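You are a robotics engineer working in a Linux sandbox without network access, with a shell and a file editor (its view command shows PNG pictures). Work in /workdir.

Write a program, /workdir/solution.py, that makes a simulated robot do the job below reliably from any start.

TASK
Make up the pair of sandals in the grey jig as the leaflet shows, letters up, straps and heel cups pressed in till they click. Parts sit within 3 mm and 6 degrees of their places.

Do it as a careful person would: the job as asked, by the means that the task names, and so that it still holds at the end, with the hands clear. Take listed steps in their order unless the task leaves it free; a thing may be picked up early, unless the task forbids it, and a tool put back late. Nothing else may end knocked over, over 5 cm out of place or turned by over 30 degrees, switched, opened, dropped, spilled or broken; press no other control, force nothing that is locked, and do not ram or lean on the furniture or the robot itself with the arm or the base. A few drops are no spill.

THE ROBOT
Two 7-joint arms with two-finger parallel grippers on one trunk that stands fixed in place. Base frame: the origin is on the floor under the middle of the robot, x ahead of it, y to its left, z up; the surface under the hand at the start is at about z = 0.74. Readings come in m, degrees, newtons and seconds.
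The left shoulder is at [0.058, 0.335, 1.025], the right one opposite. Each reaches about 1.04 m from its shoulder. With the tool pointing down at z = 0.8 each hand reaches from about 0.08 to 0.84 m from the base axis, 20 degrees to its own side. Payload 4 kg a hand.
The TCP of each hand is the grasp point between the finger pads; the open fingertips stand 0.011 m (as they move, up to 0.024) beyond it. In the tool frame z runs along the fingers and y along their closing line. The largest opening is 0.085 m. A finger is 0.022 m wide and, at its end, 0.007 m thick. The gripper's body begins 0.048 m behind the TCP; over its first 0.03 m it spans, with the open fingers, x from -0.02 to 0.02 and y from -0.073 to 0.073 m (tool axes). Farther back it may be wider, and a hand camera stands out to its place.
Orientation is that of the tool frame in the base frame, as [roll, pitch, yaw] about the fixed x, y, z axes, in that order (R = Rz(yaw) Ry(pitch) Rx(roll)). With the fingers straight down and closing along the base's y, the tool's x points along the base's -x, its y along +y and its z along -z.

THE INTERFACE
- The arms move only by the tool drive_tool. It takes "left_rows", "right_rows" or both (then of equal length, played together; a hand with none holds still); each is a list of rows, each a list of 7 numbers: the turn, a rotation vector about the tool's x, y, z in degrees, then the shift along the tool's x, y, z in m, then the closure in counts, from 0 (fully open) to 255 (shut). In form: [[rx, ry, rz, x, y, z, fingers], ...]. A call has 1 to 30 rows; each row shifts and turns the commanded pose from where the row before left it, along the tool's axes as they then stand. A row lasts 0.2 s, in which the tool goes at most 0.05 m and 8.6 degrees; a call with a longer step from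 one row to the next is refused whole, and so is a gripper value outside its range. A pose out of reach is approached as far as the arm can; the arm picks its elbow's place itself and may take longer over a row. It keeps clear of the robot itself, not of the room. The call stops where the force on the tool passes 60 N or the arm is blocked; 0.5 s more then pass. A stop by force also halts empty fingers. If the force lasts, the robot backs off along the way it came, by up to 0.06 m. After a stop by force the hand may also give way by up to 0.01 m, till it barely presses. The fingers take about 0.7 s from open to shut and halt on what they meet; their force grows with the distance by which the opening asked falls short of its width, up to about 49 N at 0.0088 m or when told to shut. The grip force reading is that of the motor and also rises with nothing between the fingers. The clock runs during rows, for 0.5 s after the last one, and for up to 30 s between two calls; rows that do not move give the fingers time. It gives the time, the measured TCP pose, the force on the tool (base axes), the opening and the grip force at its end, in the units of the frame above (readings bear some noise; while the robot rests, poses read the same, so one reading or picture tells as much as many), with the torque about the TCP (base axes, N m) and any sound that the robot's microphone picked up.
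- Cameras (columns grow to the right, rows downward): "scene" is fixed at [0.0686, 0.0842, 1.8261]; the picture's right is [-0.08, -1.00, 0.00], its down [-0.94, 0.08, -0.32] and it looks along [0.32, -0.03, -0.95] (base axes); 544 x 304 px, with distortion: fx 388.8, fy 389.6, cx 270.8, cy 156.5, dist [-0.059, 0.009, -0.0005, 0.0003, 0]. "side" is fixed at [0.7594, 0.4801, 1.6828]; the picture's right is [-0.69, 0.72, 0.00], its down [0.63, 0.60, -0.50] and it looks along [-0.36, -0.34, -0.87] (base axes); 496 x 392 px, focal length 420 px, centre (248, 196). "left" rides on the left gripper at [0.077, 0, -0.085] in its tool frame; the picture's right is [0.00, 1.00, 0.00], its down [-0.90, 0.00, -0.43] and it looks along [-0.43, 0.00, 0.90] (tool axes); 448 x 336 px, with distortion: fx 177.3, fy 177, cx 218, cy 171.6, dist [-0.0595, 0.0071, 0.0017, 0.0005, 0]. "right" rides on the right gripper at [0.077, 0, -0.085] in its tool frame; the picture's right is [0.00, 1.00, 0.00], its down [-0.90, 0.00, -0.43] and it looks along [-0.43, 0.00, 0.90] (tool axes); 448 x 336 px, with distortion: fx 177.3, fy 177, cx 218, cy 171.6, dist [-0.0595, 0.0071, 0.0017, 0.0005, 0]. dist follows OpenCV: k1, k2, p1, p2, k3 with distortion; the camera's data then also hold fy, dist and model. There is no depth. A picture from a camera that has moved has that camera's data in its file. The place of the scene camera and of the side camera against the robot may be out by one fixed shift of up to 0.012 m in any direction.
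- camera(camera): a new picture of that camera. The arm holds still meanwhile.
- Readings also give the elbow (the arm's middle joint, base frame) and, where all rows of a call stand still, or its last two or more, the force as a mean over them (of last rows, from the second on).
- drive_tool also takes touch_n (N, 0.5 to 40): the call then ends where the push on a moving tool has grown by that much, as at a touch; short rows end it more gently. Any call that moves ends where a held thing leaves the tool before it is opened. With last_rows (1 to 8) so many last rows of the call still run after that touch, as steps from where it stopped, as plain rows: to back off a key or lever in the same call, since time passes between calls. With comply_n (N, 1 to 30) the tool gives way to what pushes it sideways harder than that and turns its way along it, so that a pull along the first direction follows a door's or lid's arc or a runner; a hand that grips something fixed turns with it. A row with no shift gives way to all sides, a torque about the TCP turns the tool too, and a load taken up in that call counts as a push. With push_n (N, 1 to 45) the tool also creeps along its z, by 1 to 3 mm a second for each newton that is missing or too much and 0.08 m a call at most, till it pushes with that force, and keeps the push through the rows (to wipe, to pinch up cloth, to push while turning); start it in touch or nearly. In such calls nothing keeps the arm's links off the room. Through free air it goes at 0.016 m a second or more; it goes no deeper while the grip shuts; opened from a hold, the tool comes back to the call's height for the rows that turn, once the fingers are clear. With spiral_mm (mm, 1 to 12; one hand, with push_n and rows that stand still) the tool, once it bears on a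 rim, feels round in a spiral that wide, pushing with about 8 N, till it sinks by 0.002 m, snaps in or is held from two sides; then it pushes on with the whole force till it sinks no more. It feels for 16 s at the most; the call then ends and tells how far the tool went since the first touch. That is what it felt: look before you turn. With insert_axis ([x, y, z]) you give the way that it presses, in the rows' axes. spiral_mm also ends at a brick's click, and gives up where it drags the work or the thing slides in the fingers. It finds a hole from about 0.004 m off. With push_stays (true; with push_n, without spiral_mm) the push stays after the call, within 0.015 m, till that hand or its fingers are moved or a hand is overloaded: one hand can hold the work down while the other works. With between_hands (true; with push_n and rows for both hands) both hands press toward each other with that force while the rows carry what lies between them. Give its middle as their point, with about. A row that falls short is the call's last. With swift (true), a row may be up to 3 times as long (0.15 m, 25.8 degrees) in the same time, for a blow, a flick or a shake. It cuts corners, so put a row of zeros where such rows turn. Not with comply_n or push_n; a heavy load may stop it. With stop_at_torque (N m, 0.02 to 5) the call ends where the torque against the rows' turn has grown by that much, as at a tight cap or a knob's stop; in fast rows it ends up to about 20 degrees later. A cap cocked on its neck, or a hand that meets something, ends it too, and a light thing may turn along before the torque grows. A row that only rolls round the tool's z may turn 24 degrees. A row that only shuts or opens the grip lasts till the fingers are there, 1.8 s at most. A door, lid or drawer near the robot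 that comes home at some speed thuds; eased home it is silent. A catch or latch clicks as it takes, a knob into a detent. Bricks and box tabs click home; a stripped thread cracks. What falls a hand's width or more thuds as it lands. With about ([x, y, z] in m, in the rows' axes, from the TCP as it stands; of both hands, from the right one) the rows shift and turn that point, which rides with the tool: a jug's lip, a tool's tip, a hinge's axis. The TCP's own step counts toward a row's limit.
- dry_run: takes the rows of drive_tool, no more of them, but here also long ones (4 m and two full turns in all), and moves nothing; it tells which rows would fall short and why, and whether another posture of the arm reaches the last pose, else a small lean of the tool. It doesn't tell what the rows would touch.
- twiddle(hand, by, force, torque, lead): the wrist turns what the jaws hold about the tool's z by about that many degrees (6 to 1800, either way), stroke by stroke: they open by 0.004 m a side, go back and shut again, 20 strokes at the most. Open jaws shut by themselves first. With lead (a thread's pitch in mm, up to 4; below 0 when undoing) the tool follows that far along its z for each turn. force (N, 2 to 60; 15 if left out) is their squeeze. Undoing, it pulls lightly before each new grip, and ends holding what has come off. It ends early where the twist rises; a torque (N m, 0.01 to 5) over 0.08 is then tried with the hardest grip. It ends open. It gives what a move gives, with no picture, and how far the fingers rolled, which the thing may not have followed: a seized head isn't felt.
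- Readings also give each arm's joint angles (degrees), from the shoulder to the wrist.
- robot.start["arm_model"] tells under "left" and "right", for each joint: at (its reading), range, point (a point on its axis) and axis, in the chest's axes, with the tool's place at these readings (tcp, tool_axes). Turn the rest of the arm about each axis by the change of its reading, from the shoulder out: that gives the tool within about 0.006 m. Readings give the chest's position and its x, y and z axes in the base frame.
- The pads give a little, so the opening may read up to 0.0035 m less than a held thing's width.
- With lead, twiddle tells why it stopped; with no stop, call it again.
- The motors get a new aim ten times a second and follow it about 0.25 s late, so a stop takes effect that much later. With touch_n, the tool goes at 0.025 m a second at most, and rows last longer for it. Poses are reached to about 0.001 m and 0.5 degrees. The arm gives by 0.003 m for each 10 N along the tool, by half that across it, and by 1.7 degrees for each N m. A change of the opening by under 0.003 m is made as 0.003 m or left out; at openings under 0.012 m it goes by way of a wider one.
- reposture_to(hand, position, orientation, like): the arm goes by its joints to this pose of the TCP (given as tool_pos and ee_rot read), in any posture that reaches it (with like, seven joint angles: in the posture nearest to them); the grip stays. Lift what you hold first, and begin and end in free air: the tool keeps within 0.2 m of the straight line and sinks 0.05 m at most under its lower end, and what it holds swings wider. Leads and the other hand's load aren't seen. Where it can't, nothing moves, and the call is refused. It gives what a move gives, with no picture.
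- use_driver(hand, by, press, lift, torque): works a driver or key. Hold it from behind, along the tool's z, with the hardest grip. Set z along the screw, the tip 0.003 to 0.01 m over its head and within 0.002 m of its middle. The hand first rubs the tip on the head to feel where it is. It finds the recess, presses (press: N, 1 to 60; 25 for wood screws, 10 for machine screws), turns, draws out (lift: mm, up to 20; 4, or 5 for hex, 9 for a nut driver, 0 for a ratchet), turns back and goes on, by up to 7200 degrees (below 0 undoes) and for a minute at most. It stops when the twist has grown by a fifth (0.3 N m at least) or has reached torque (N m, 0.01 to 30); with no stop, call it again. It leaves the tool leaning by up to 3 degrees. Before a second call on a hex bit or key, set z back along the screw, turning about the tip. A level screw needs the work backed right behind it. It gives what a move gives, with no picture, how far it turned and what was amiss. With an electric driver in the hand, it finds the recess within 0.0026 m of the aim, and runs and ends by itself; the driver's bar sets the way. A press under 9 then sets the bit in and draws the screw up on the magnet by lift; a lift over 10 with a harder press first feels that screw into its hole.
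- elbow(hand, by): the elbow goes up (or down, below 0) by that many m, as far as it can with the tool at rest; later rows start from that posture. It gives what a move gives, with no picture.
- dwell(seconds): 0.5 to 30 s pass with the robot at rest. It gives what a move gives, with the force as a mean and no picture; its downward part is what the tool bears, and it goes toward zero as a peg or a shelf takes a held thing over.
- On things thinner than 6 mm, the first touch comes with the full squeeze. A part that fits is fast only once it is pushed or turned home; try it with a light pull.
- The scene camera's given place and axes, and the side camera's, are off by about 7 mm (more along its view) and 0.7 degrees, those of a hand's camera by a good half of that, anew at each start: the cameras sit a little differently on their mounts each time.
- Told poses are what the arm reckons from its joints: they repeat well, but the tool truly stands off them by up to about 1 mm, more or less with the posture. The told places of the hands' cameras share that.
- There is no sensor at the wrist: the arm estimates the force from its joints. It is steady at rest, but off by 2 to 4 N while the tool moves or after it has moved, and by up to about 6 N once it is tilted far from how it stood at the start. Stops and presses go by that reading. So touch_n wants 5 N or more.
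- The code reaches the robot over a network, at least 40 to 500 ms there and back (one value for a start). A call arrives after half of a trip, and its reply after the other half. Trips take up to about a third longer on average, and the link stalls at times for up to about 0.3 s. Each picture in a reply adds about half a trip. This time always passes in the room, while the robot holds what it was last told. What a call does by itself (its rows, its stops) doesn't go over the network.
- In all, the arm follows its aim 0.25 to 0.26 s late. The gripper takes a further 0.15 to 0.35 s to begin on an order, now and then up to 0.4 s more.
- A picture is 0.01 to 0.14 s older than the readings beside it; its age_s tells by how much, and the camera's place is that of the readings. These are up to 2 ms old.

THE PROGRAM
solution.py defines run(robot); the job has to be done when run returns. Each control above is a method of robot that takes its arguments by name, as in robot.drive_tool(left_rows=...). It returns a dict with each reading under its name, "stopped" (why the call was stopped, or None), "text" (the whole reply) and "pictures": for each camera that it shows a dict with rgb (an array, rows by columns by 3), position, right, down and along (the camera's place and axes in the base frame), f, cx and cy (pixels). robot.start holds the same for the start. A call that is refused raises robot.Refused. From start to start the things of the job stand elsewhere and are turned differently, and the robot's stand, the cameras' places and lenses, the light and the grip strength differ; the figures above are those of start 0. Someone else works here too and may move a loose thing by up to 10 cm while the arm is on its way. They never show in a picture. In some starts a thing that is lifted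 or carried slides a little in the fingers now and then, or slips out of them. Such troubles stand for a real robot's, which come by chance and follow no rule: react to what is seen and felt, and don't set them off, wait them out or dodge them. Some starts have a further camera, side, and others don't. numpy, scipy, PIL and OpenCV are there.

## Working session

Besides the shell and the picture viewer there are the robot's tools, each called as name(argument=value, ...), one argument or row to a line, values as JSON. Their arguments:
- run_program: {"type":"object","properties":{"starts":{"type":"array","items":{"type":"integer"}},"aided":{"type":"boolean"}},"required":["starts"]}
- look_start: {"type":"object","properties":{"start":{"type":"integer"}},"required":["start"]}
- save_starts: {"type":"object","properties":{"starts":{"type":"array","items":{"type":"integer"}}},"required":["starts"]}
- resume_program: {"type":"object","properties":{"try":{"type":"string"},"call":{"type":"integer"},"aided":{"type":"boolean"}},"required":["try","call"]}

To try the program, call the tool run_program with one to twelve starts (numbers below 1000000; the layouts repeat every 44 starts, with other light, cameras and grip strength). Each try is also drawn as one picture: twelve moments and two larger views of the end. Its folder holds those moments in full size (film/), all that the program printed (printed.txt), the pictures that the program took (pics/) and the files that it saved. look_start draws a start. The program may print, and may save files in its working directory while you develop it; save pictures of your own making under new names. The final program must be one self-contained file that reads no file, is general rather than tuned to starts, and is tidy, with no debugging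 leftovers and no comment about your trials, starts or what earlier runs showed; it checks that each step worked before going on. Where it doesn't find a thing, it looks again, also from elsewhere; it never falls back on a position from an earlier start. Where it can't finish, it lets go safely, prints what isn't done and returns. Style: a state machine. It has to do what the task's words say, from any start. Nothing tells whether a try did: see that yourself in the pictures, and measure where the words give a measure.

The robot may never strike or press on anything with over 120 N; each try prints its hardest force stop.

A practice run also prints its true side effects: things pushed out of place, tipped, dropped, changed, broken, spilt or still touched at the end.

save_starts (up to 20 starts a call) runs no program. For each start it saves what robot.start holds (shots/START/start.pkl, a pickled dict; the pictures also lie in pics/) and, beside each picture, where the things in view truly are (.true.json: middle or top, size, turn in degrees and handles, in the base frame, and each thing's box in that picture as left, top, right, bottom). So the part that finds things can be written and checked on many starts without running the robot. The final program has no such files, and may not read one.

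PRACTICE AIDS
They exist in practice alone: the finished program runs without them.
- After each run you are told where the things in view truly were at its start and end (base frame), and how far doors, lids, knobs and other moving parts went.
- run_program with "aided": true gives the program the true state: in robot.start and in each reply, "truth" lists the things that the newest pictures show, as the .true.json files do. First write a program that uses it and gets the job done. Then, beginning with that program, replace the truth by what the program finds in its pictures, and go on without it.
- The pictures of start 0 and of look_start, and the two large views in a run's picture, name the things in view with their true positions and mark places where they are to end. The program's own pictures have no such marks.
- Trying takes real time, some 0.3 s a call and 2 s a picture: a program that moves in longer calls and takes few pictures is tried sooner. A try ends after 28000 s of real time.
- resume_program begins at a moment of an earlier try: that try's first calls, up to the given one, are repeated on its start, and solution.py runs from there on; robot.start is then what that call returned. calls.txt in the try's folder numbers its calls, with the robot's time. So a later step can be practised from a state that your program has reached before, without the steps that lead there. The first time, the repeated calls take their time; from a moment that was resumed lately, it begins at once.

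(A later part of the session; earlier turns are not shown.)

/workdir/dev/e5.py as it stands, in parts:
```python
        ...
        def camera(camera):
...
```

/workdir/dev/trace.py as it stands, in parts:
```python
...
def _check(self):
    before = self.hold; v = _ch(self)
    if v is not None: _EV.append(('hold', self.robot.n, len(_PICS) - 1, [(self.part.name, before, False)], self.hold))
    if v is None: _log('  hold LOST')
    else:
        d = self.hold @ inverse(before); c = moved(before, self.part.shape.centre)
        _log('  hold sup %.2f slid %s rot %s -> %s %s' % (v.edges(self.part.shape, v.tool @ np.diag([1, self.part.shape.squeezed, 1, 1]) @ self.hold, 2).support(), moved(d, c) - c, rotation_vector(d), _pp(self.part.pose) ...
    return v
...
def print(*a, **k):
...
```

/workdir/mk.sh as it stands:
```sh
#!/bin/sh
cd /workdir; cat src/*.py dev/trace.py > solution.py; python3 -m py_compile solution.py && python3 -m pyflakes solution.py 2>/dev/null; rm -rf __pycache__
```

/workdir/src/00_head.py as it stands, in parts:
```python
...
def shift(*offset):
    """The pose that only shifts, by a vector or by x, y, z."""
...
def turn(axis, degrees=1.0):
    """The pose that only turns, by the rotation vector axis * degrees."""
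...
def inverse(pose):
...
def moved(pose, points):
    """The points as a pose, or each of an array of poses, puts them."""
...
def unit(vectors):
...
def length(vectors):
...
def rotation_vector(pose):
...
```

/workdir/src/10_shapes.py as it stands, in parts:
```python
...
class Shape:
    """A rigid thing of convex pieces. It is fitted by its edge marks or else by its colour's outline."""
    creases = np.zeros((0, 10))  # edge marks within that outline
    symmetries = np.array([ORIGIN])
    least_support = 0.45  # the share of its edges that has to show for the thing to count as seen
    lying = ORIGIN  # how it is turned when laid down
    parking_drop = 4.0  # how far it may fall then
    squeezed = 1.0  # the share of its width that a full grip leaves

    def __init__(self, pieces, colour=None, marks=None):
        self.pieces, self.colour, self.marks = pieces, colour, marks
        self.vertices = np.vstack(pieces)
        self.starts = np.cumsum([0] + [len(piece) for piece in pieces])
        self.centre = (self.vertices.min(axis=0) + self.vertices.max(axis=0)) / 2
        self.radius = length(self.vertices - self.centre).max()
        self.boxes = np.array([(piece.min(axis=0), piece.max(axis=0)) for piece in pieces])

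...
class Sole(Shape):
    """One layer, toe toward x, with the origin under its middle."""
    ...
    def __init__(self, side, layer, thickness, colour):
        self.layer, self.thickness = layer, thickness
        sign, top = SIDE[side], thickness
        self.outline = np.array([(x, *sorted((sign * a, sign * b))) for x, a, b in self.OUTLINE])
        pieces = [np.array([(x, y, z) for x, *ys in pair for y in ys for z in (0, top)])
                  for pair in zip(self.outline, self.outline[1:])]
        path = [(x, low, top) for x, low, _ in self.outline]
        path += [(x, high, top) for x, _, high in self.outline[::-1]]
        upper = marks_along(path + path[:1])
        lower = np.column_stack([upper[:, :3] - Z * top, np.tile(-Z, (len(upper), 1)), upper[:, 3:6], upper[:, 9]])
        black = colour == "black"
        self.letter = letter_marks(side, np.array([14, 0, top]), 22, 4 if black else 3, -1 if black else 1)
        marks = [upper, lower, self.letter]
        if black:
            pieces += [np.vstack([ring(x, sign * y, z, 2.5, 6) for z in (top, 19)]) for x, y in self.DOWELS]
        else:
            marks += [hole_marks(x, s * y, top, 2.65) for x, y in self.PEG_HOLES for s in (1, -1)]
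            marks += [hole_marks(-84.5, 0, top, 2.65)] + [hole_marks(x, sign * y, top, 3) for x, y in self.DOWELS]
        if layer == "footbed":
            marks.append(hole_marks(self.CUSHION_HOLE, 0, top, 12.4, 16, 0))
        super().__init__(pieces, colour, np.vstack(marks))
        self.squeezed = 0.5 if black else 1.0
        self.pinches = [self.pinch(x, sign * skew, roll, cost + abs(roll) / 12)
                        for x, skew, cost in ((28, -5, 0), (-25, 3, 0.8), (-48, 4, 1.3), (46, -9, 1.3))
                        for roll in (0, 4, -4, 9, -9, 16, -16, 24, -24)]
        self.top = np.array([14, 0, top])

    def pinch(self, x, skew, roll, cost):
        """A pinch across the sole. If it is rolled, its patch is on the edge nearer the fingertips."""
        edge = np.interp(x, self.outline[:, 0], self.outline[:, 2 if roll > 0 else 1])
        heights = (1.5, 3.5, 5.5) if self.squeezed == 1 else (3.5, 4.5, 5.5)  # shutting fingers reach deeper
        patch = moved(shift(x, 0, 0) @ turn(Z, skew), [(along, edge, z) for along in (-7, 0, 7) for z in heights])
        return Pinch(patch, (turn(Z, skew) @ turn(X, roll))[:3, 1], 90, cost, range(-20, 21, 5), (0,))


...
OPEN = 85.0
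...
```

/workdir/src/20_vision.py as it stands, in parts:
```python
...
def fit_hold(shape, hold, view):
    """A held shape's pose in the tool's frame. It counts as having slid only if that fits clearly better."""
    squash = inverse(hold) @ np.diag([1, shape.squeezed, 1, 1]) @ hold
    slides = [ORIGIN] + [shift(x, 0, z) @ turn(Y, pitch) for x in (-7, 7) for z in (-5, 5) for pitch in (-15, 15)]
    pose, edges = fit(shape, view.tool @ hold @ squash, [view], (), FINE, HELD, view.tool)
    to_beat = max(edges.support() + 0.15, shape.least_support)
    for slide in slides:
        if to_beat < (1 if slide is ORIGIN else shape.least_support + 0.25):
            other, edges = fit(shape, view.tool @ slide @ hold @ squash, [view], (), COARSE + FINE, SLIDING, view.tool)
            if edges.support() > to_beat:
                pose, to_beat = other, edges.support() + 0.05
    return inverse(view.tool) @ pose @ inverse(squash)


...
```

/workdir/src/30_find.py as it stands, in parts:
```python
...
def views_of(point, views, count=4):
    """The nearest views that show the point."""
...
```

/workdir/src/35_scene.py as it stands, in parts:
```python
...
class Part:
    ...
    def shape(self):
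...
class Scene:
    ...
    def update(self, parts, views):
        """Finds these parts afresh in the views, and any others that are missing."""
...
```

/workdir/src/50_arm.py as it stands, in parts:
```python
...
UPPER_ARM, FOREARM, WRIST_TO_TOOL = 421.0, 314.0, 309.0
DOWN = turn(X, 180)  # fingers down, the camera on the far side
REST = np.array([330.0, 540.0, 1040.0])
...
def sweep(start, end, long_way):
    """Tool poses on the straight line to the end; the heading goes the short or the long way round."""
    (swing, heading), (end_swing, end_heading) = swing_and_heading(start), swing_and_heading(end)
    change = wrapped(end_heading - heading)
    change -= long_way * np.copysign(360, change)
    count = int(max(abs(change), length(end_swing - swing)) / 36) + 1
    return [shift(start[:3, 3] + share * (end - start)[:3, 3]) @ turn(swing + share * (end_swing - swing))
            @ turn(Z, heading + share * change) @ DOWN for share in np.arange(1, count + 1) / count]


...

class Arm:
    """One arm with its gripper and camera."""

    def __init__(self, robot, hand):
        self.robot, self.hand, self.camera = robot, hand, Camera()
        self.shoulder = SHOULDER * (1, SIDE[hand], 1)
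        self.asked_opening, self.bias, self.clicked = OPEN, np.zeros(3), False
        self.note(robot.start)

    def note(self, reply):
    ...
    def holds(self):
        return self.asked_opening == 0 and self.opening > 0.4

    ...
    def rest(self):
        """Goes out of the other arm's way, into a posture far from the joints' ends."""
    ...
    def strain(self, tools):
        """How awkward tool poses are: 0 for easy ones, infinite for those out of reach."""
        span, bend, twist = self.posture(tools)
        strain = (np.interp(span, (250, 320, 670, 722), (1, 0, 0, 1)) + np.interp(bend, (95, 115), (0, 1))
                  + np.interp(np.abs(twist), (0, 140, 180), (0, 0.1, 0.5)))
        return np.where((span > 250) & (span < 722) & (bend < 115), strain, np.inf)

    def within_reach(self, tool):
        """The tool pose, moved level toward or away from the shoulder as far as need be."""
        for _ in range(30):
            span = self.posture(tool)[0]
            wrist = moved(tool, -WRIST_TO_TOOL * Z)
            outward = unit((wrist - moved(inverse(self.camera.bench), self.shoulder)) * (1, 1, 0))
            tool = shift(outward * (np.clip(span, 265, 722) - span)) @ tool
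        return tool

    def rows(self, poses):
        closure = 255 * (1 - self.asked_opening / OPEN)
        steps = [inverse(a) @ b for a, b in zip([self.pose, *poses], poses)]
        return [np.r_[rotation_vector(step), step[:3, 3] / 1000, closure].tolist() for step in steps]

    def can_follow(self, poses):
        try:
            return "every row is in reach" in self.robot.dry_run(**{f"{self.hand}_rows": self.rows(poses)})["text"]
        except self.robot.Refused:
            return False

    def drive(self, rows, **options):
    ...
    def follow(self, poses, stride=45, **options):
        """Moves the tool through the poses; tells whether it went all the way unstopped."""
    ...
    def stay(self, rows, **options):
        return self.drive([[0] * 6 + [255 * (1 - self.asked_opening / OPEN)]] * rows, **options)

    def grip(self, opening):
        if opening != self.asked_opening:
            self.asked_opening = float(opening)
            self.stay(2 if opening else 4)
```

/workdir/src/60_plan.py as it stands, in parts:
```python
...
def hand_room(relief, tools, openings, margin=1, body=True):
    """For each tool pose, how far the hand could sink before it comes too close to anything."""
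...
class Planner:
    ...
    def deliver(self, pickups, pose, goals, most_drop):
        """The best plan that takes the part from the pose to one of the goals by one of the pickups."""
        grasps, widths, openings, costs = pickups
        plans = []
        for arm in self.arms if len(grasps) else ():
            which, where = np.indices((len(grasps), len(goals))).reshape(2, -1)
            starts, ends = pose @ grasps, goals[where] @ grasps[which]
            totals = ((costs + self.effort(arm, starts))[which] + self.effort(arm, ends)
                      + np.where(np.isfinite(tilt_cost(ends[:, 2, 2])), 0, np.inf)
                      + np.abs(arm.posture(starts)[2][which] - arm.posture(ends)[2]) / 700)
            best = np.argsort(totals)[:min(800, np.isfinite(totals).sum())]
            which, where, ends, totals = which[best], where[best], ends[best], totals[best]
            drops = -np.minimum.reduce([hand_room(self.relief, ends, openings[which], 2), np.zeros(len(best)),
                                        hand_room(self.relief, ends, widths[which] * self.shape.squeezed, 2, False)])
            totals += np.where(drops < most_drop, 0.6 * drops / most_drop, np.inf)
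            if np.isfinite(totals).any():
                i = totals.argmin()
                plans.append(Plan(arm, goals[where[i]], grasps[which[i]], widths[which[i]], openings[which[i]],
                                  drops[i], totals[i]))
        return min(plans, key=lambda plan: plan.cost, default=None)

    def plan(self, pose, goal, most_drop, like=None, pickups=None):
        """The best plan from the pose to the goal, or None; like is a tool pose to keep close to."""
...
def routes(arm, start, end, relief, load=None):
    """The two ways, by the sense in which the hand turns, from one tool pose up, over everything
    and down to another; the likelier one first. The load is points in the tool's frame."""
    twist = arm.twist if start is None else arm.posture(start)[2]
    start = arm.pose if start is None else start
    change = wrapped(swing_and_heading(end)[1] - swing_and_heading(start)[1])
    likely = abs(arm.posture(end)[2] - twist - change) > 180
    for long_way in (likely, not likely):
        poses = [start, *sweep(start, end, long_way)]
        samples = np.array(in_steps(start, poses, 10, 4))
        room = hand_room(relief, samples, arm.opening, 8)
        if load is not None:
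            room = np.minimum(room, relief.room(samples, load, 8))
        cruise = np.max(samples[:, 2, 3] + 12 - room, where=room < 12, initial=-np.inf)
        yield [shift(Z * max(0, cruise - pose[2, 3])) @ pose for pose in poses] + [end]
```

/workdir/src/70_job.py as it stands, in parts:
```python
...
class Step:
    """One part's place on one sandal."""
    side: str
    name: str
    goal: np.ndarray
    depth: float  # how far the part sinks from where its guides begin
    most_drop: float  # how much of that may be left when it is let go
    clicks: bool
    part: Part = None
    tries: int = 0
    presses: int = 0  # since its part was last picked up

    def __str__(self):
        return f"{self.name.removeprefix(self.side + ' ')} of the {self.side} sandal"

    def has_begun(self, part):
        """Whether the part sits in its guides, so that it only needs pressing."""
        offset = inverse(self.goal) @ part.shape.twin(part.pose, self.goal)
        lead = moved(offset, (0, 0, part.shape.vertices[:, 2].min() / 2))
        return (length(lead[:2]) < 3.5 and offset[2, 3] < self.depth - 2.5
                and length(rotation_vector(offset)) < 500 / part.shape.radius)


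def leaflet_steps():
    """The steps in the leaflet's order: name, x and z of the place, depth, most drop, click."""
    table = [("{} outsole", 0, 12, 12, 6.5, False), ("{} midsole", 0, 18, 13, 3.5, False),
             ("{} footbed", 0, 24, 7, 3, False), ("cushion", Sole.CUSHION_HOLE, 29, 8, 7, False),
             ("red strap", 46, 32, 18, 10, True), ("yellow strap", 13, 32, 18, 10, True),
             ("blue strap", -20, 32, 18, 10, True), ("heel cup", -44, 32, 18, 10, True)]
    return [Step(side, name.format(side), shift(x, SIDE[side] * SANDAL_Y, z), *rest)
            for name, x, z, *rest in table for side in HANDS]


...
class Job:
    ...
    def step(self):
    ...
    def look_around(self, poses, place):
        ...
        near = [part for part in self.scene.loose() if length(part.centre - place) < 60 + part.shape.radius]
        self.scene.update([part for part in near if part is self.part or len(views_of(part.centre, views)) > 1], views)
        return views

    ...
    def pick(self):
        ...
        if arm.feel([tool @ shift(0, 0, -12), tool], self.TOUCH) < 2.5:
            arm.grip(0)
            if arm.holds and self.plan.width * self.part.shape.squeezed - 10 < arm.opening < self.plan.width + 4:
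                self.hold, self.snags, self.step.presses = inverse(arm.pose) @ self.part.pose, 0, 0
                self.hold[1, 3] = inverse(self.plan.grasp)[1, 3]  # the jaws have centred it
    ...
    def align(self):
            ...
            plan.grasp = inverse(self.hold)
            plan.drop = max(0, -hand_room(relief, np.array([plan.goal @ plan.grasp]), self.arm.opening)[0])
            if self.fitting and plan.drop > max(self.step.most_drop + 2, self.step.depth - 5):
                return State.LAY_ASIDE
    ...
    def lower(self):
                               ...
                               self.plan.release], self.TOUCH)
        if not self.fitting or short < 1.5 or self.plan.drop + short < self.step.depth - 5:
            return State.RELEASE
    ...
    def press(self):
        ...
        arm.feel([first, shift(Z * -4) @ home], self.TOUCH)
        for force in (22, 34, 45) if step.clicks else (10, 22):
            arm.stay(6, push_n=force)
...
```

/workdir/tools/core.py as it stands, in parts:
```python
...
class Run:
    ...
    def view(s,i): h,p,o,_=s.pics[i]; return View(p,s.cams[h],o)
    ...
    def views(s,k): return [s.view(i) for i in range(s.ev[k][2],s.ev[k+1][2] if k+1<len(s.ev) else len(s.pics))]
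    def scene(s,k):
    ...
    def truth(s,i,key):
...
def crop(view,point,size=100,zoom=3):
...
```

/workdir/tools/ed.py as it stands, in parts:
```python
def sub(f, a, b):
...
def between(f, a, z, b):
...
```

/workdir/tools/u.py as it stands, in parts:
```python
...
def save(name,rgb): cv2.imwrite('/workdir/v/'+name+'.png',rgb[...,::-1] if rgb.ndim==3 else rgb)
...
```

```bash
cd /workdir; for r in 012_start39 012_start40 014_start0 014_start1 014_start43 014_start4; do echo "== $r"; tools/L $r | awk '/^CHOOSE \[cushion/{f=1} /^CHOOSE \[red/{f=0} f' | grep "^INSPECT\|{P\|plan\|refit cushion\|left the" | awk '/^INSPECT/{i=1;next} /refit/{if(i)print; i=0;next} /plan/{if(p++%2==0)print;next} {print}' | cut -c1-125 | head -12; done
```

```text
== 012_start39
 plan FIT cushion left c0.6 w24+12 d6.4 [-85.4 467.5 24.4] t3 h-38 > [-63. 62. 54.8] t0 h-60
 refit cushion True sup 0.89 n3 moved 1.4/25 -> [-63.5 61.5 33.1] r[-21. -14.4 55.8] err [0.8 -1.8 -0.3]
 #608 696s l dr6 {P10} [-64.6 62.1 58.8] t0 h-0 w0.0 g32 F[-3. 3. 9.] j7 -62 
 plan FIT cushion right c0.7 w24+12 d6.4 [-169. -453.5 24.7] t1 h57 > [-63. -62. 54.8] t0 h90
 refit cushion True sup 0.57 n3 moved 5.4/20 -> [-63.4 -60.8 31.5] r[-15.1 11.5 -2.9] err [0.7 -1.4 -1.1]
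 #658 755s r dr6 {P10} [-61.8 -59. 63.4] t0 h0 w0.0 g34 F[-4. -1. 12.] j7 -48 
 refit cushion True sup 0.58 n3 moved 0.8/42 -> [-63.2 -60.3 32.2] r[23.3 -6.1 3.9] err [0.9 -2. -0.4]
 #676 774s r dr6 {P10} [-63.7 -62. 62.1] t0 h-0 w0.0 g34 F[-4. -1. 10.] j7 -47 
 refit cushion True sup 0.61 n3 moved 0.3/3 -> [-63.1 -60.1 32.4] r[25. -4.8 1.2] err [1. -1.7 -0.2]
 #694 793s r dr6 {P10} [-62.9 -62.5 62.3] t0 h0 w0.0 g34 F[-1. -1. 9.] j7 -47 
 refit cushion True sup 0.57 n3 moved 1.4/53 -> [-63.8 -60.5 31.2] r[-26.3 9.1 0.2] err [0.4 -2.2 -1.4]
 #711 811s r dr6 {P10} [-62.2 -58.6 63.7] t0 h-0 w0.0 g35 F[-3. -2. 11.] j7 -47 
== 012_start40
 plan FIT cushion left c0.7 w24+12 d6.4 [-108.3 399.9 39.6] t5 h-66 > [-63. 62. 54.8] t0 h-75
 refit cushion True sup 0.91 n3 moved 19.4/47 -> [-62.6 60.8 29.2] r[2.7 45.9 15.1] err [-0.4 -1.1 -0.3]
 #806 802s l dr6 {P10} [-61.9 63.6 57.7] t0 h0 w0.0 g38 F[-2. -0. 9.] j7 -54 
 plan FIT cushion right c1.0 w24+12 d5.4 [-149.6 28.9 24.7] t9 h57 > [-63. -62. 54.8] t0 h45
 refit cushion True sup 0.81 n3 moved 6.6/14 -> [-62.3 -59.7 34.9] r[-10.9 -9. 0.6] err [0.3 -0.1 -0.7]
 plan FIT cushion right c1.5 w24+12 d6.3 [-63. -58.3 56.3] t4 h135 > [-61.2 -65.2 56.4] t10 h120
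 #872 873s r dr6 {P10} [-62.4 -59.7 57.5] t0 h0 w0.0 g38 F[-3. 0. 10.] j7 -46 
== 014_start0
 plan FIT cushion left c1.9 w24+6 d5.4 [-167.9 317.4 25.5] t6 h5 > [-69.8 63.8 54.8] t0 h-15
 refit cushion True sup 0.83 n3 moved 1.7/6 -> [-62.5 61.9 34.9] r[1.2 -5.1 -13. ] err [0.1 -0.8 -0.7]
 plan FIT cushion left c1.2 w24+12 d6.1 [-67.7 61.6 55.8] t5 h2 > [-66.3 62. 56.4] t10 h0
 refit cushion True sup 0.82 n3 moved 6.3/4 -> [-62.6 62.6 29.3] r[3. -0.8 2.3] err [0. -0.1 -0.3]
 #459 531s l dr6 {P10} [-62.5 63. 57.6] t0 h-0 w0.0 g39 F[-4. 0. 12.] j7 -67 
 plan FIT cushion right c0.7 w24+12 d6.4 [-147.3 -37.4 25. ] t2 h135 > [-63. -62. 54.8] t0 h120
 refit cushion True sup 0.72 n3 moved 3.3/16 -> [-63.2 -61.5 32.5] r[14.8 6.7 -30. ] err [0.5 -0. 0.4]
 #508 588s r dr6 {P10} [-63.5 -62.1 60. ] t0 h0 w0.0 g32 F[-3. -1. 10.] j7 -66 
 #509 590s r dr6 {P22} [-63.5 -60.7 58.1] t0 h0 w0.0 g39 F[-5. -2. 22.] j7 -67 
== 014_start1
 plan FIT cushion left c0.7 w24+12 d6.4 [-89.7 464.1 25.3] t4 h-56 > [-63. 62. 54.8] t0 h-75
 refit cushion True sup 0.85 n3 moved 4.5/17 -> [-62.8 61.6 31.8] r[-15.1 7.9 56.3] err [1.2 0.1 -1.1]
 #383 486s l dr6 {P10} [-62.6 61.6 59.5] t0 h0 w0.0 g35 F[-2. 1. 10.] j7 -67 
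 #384 488s l dr6 {P22} [-62.5 61. 58.3] t1 h0 w0.0 g33 F[-4. 3. 22.] j7 -67 
 plan FIT cushion right c0.7 w24+12 d6.4 [-175.2 -387.8 23.7] t2 h3 > [-63. -62. 54.8] t0 h45
 refit cushion True sup 0.71 n3 moved 6.1/4 -> [-63.1 -60.4 29.1] r[2. -1.7 3. ] err [1.2 -0.2 0.2]
 #438 554s r dr6 {P10} [-63.3 -61.5 57.9] t0 h-0 w0.0 g33 F[-5. -1. 8.] j7 -57 
== 014_start43
 plan FIT cushion left c0.7 w24+12 d6.4 [-147.5 52.4 23.9] t3 h-140 > [-63. 62. 54.8] t0 h-120
 refit cushion True sup 0.96 n3 moved 3.0/18 -> [-63.8 61.8 32.9] r[-15.7 -9.7 0.4] err [-0.5 -0.7 -0. ]
 #466 494s l dr6 {P10} [-63. 62.7 57.1] t0 h-0 w0.0 g34 F[0. 2. 10.] j7 -64 
 plan FIT cushion right c0.9 w24+12 d6.4 [-171.8 -447.7 24.6] t2 h34 > [-63. -62. 54.8] t0 h75
 refit cushion True sup 0.88 n3 moved 2.0/20 -> [-62.8 -60.9 33.1] r[19.5 -4.5 5.3] err [1.1 0.5 0.5]
 #517 549s r dr6 {P10} [-62.7 -62.7 57.5] t0 h0 w0.0 g34 F[0. -2. 9.] j7 -65 
== 014_start4
 plan FIT cushion left c0.9 w24+12 d6.4 [-171. 375.6 24.3] t3 h-10 > [-63. 62. 54.8] t0 h-15
 refit cushion True sup 0.87 n3 moved 6.6/8 -> [-63.1 61.8 29.5] r[0.7 8. 1.9] err [-0.1 -0.6 0.1]
 #579 696s l dr6 {P10} [-62. 62.2 57.3] t0 h-0 w0.0 g28 F[-1. 1. 11.] j7 -63 
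 plan FIT cushion right c0.6 w24+12 d6.4 [-101.5 -188.9 39.6] t1 h63 > [-63. -62. 54.8] t0 h60
 refit cushion False sup 0.00 n3 moved 0.0/0 -> [-101.5 -187.9 20.3] r[-0.1 0.4 57. ] err [21.9 22.4 0.5]
 plan FIT cushion right c0.6 w24+12 d6.4 [-122.7 -210.5 40. ] t2 h67 > [-63. -62. 54.8] t0 h60
 refit cushion True sup 0.78 n3 moved 7.5/5 -> [-63.4 -61.3 28.8] r[3. -2.6 2.8] err [0.6 0.1 0.1]
 #657 788s r dr6 {P10} [-63.9 -61.3 57.6] t0 h-0 w0.0 g28 F[-2. -3. 10.] j7 -62 
```

```bash
cd /workdir; tools/L 014_start28 111 400 -s | grep -v "^CARRY\|^ALIGN\|^LOWER\|^APPROACH" | grep -v "refit.*\(strap\|cup\|cushion\|midsole\|footbed\|right outsole\)" | cut -c1-150 | head -24; tools/P <<'EOF'
r=Run('014_start28')
ks=[k for k,e in enumerate(r.ev) if e[0]=='survey']; k=ks[-1]; V=r.views(k); t=r.truth(r.ev[k][2]+3,'outsole'); print(t)
p=min(t,key=lambda x:abs(x[0][1]))[0]
save('a',np.hstack([crop(v,p,200,2) for v in views_of(p,V,3)]))
EOF
```

```text
INSPECT [outsole l] left outsole [0.8 62.6 17.5] r[-0.2 0.1 0. ]
 refit left outsole False sup 0.32 n3 moved 0.0/0 -> [0.8 62.6 17.5] r[-0.2 0.1 0. ] err [14.3 6. -56.4]
SURVEY [outsole l] left outsole [0.8 62.6 17.5] r[-0.2 0.1 0. ]
 parts 14 bench [636.4 -89.7 739.5] leaflet [186. -202. 450. 296.]
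 cpu 8s
CHOOSE [outsole l] 
SURVEY [outsole l] left outsole [0.8 62.6 17.5] r[-0.2 0.1 0. ]
 #196 249s l dr7 [45.3 174.5 163.2] t15 h40 w85.3 g0 F[0. -0. 2.] j7 -78 heard: thud
 parts 15 bench [636.4 -89.7 739.5] leaflet [186. -202. 450. 296.]
 cpu 9s
CHOOSE [outsole l] 
SURVEY [outsole l] left outsole [0.8 62.6 17.5] r[-0.2 0.1 0. ]
 parts 15 bench [636.4 -89.7 739.5] leaflet [186. -202. 450. 296.]
 cpu 7s
CHOOSE [outsole l] 
SURVEY [outsole l] left outsole [0.8 62.6 17.5] r[-0.2 0.1 0. ]
 parts 15 bench [636.4 -89.7 739.5] leaflet [186. -202. 450. 296.]
 cpu 5s
CHOOSE [outsole l] 
SURVEY [outsole l] left outsole [0.8 62.6 17.5] r[-0.2 0.1 0. ]
 parts 15 bench [636.4 -89.7 739.5] leaflet [186. -202. 450. 296.]
 cpu 6s
CHOOSE [outsole l] 
SURVEY [outsole l] left outsole [0.8 62.6 17.5] r[-0.2 0.1 0. ]
[(array([ 79.58, -58.28,  18.49]), -7.0, 169), (array([  48.62, -190.29,   30.49]), 0.0, 0)]
```

View /workdir/v/a.png

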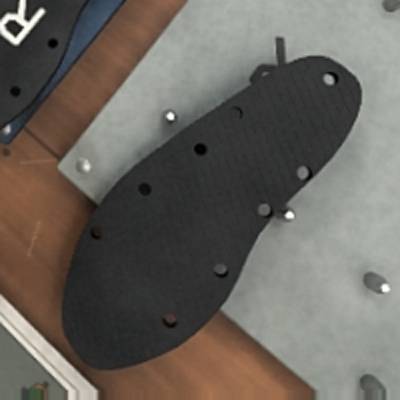

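```bash
cd /workdir/tools; python3 - <<'EOF'
from ed import *
# gentler grip on the soft outsole, slow release
sub('10_shapes.py',"    squeezed = 1.0  # the share of its width that a full grip leaves\n","    give = 0.0  # how far it is squashed by a firm grip\n")
sub('10_shapes.py',"self.squeezed = 0.5 if black else 1.0","self.give = 27.0 if black else 0.0")
sub('10_shapes.py',"(1.5, 3.5, 5.5) if self.squeezed == 1 else (3.5, 4.5, 5.5)","(3.5, 4.5, 5.5) if self.give else (1.5, 3.5, 5.5)")
sub('20_vision.py',"np.diag([1, shape.squeezed, 1, 1])","np.diag([1, view.opening / (view.opening + shape.give), 1, 1])")
sub('60_plan.py',"widths[which] * self.shape.squeezed","widths[which] - self.shape.give")
sub('70_job.py',"""            arm.grip(0)
            if arm.holds and self.plan.width * self.part.shape.squeezed - 10 < arm.opening < self.plan.width + 4:
""","""            width = self.plan.width - self.part.shape.give
            arm.grip(width - 3 if self.part.shape.give else 0)
            if arm.holds and width - 10 < arm.opening < width + 4:
""")
sub('dev/trace.py',"np.diag([1, self.part.shape.squeezed, 1, 1])","np.diag([1, v.opening / (v.opening + self.part.shape.give), 1, 1])")
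sub('50_arm.py',"return self.asked_opening == 0 and self.opening > 0.4",'return self.reply[f"{self.hand}_grasp_force"] > 3 and self.opening > 0.4')
between('50_arm.py',"    def grip(self, opening):",None,'''    def grip(self, opening):
        """Sets the fingers; they open slowly from what they hold, lest it spring away."""
        if opening != self.asked_opening:
            letting_go = self.holds and opening > self.opening
            stages = np.arange(self.opening, opening, 4) if letting_go else []
            self.asked_opening = float(opening)
            self.drive([row(ORIGIN, stage) for stage in [*stages] + [opening] * (2 if opening > self.opening else 4)])


''')
between('50_arm.py',"    def rows(self, poses):","    def can_follow",'''    def rows(self, poses):
        return [row(inverse(a) @ b, self.asked_opening) for a, b in zip([self.pose, *poses], poses)]

''')
sub('50_arm.py',"self.drive([[0] * 6 + [255 * (1 - self.asked_opening / OPEN)]] * rows, **options)","self.drive([row(ORIGIN, self.asked_opening)] * rows, **options)")
sub('50_arm.py','''class Arm:
''','''def row(step, opening):
    """A step of the tool and an opening of its fingers, as the robot takes them."""
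    return np.r_[rotation_vector(step), step[:3, 3] / 1000, 255 * (1 - opening / OPEN)].tolist()


class Arm:
''')
# ways that keep the wrist away from the shoulder
sub('50_arm.py',"count = int(max(abs(change), length(end_swing - swing)) / 36) + 1","count = int(max(abs(change) / 36, length(end_swing - swing) / 36, length((end - start)[:3, 3]) / 120)) + 1")
between('50_arm.py',"    def within_reach(self, tool):","    def rows(",'''    def within_reach(self, tool):
        """The tool pose, moved level toward or away from the shoulder as far as need be."""
        way = moved(tool, -WRIST_TO_TOOL * Z) - moved(inverse(self.camera.bench), self.shoulder)
        level, farthest = way * (1, 1, 0), np.sqrt(max(FARTHEST ** 2 - way[2] ** 2, NEAREST ** 2))
        return shift(unit(level) * np.clip(length(level), NEAREST, farthest) - level) @ tool

''')
sub('50_arm.py',"DOWN = turn(X, 180)","NEAREST, FARTHEST = 250.0, 722.0  # from the shoulder to the wrist\nDOWN = turn(X, 180)")
sub('50_arm.py',"np.interp(span, (250, 320, 670, 722), (1, 0, 0, 1))","np.interp(span, (NEAREST, 320, 670, FARTHEST), (1, 0, 0, 1))")
sub('50_arm.py',"(span > 250) & (span < 722)","(span > NEAREST) & (span < FARTHEST)")
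sub('60_plan.py',"poses = [start, *sweep(start, end, long_way)]","poses = [start, *map(arm.within_reach, sweep(start, end, long_way)[:-1]), end]")
# looks that fail leave the scene as it is
sub('70_job.py',"""        self.scene.update([part for part in near if part is self.part or len(views_of(part.centre, views)) > 1], views)
""","""        if len(views) > 1:
            self.scene.update([part for part in near if part is self.part or len(views_of(part.centre, views)) > 1], views)
""")
# the cushion is let go just above its hole, and pressed harder
sub('70_job.py',"""    most_drop: float  # how much of that may be left when it is let go
    clicks: bool
""","""    least_drop: float  # how far above its place it is let go
    most_drop: float
    forces: tuple  # with which it is pressed, one after the other, till it is home
    clicks: bool
""")
between('70_job.py','    """The steps in the leaflet\'s order',"    return [Step(",'''    """The steps in the leaflet's order. The table gives the name, x and z of the place, and the rest."""
    pegged = 32, 18, 0, 10, (22, 34, 45), True
    table = [("{} outsole", 0, 12, 12, 0, 6.5, (10, 22), False),
             ("{} midsole", 0, 18, 13, 0, 3.5, (10, 22), False),
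             ("{} footbed", 0, 24, 7, 0, 3, (10, 22), False),
             ("cushion", Sole.CUSHION_HOLE, 29, 8, 9, 12, (10, 22, 34, 45), False),
             ("red strap", 46, *pegged), ("yellow strap", 13, *pegged), ("blue strap", -20, *pegged),
             ("heel cup", -44, *pegged)]
''')
sub('70_job.py',"offset[2, 3] < self.depth - 2.5","offset[2, 3] < max(self.depth - 2.5, self.least_drop)")
sub('70_job.py',"""            plan.drop = max(0, -hand_room(relief, np.array([plan.goal @ plan.grasp]), self.arm.opening)[0])
""","""            room = hand_room(relief, np.array([plan.goal @ plan.grasp]), self.arm.opening)[0]
            plan.drop = max(-room, self.step.least_drop if self.fitting else 0)
""")
sub('70_job.py',"""        if not self.fitting or short < 1.5 or""","""        for _ in range(5 if self.fitting and self.step.least_drop and short < 1.5 else 0):
            if length((self.arm.pose - self.plan.release)[:2, 3]) > 0.4:
                self.arm.follow([self.plan.release])
        if not self.fitting or short < 1.5 or""")
sub('70_job.py',"for force in (22, 34, 45) if step.clicks else (10, 22):","for force in step.forces:")
EOF
cd ..; ./mk.sh; grep -n "squeezed" src/*.py tools/*.py | head
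```

```text
tools/h1.py:23:            out.append('%.2f %s %+.0f'%(v.edges(s,v.tool@np.diag([1,s.squeezed,1,1])@h,2).support(),np.round(c-T[0],1),ti))
```

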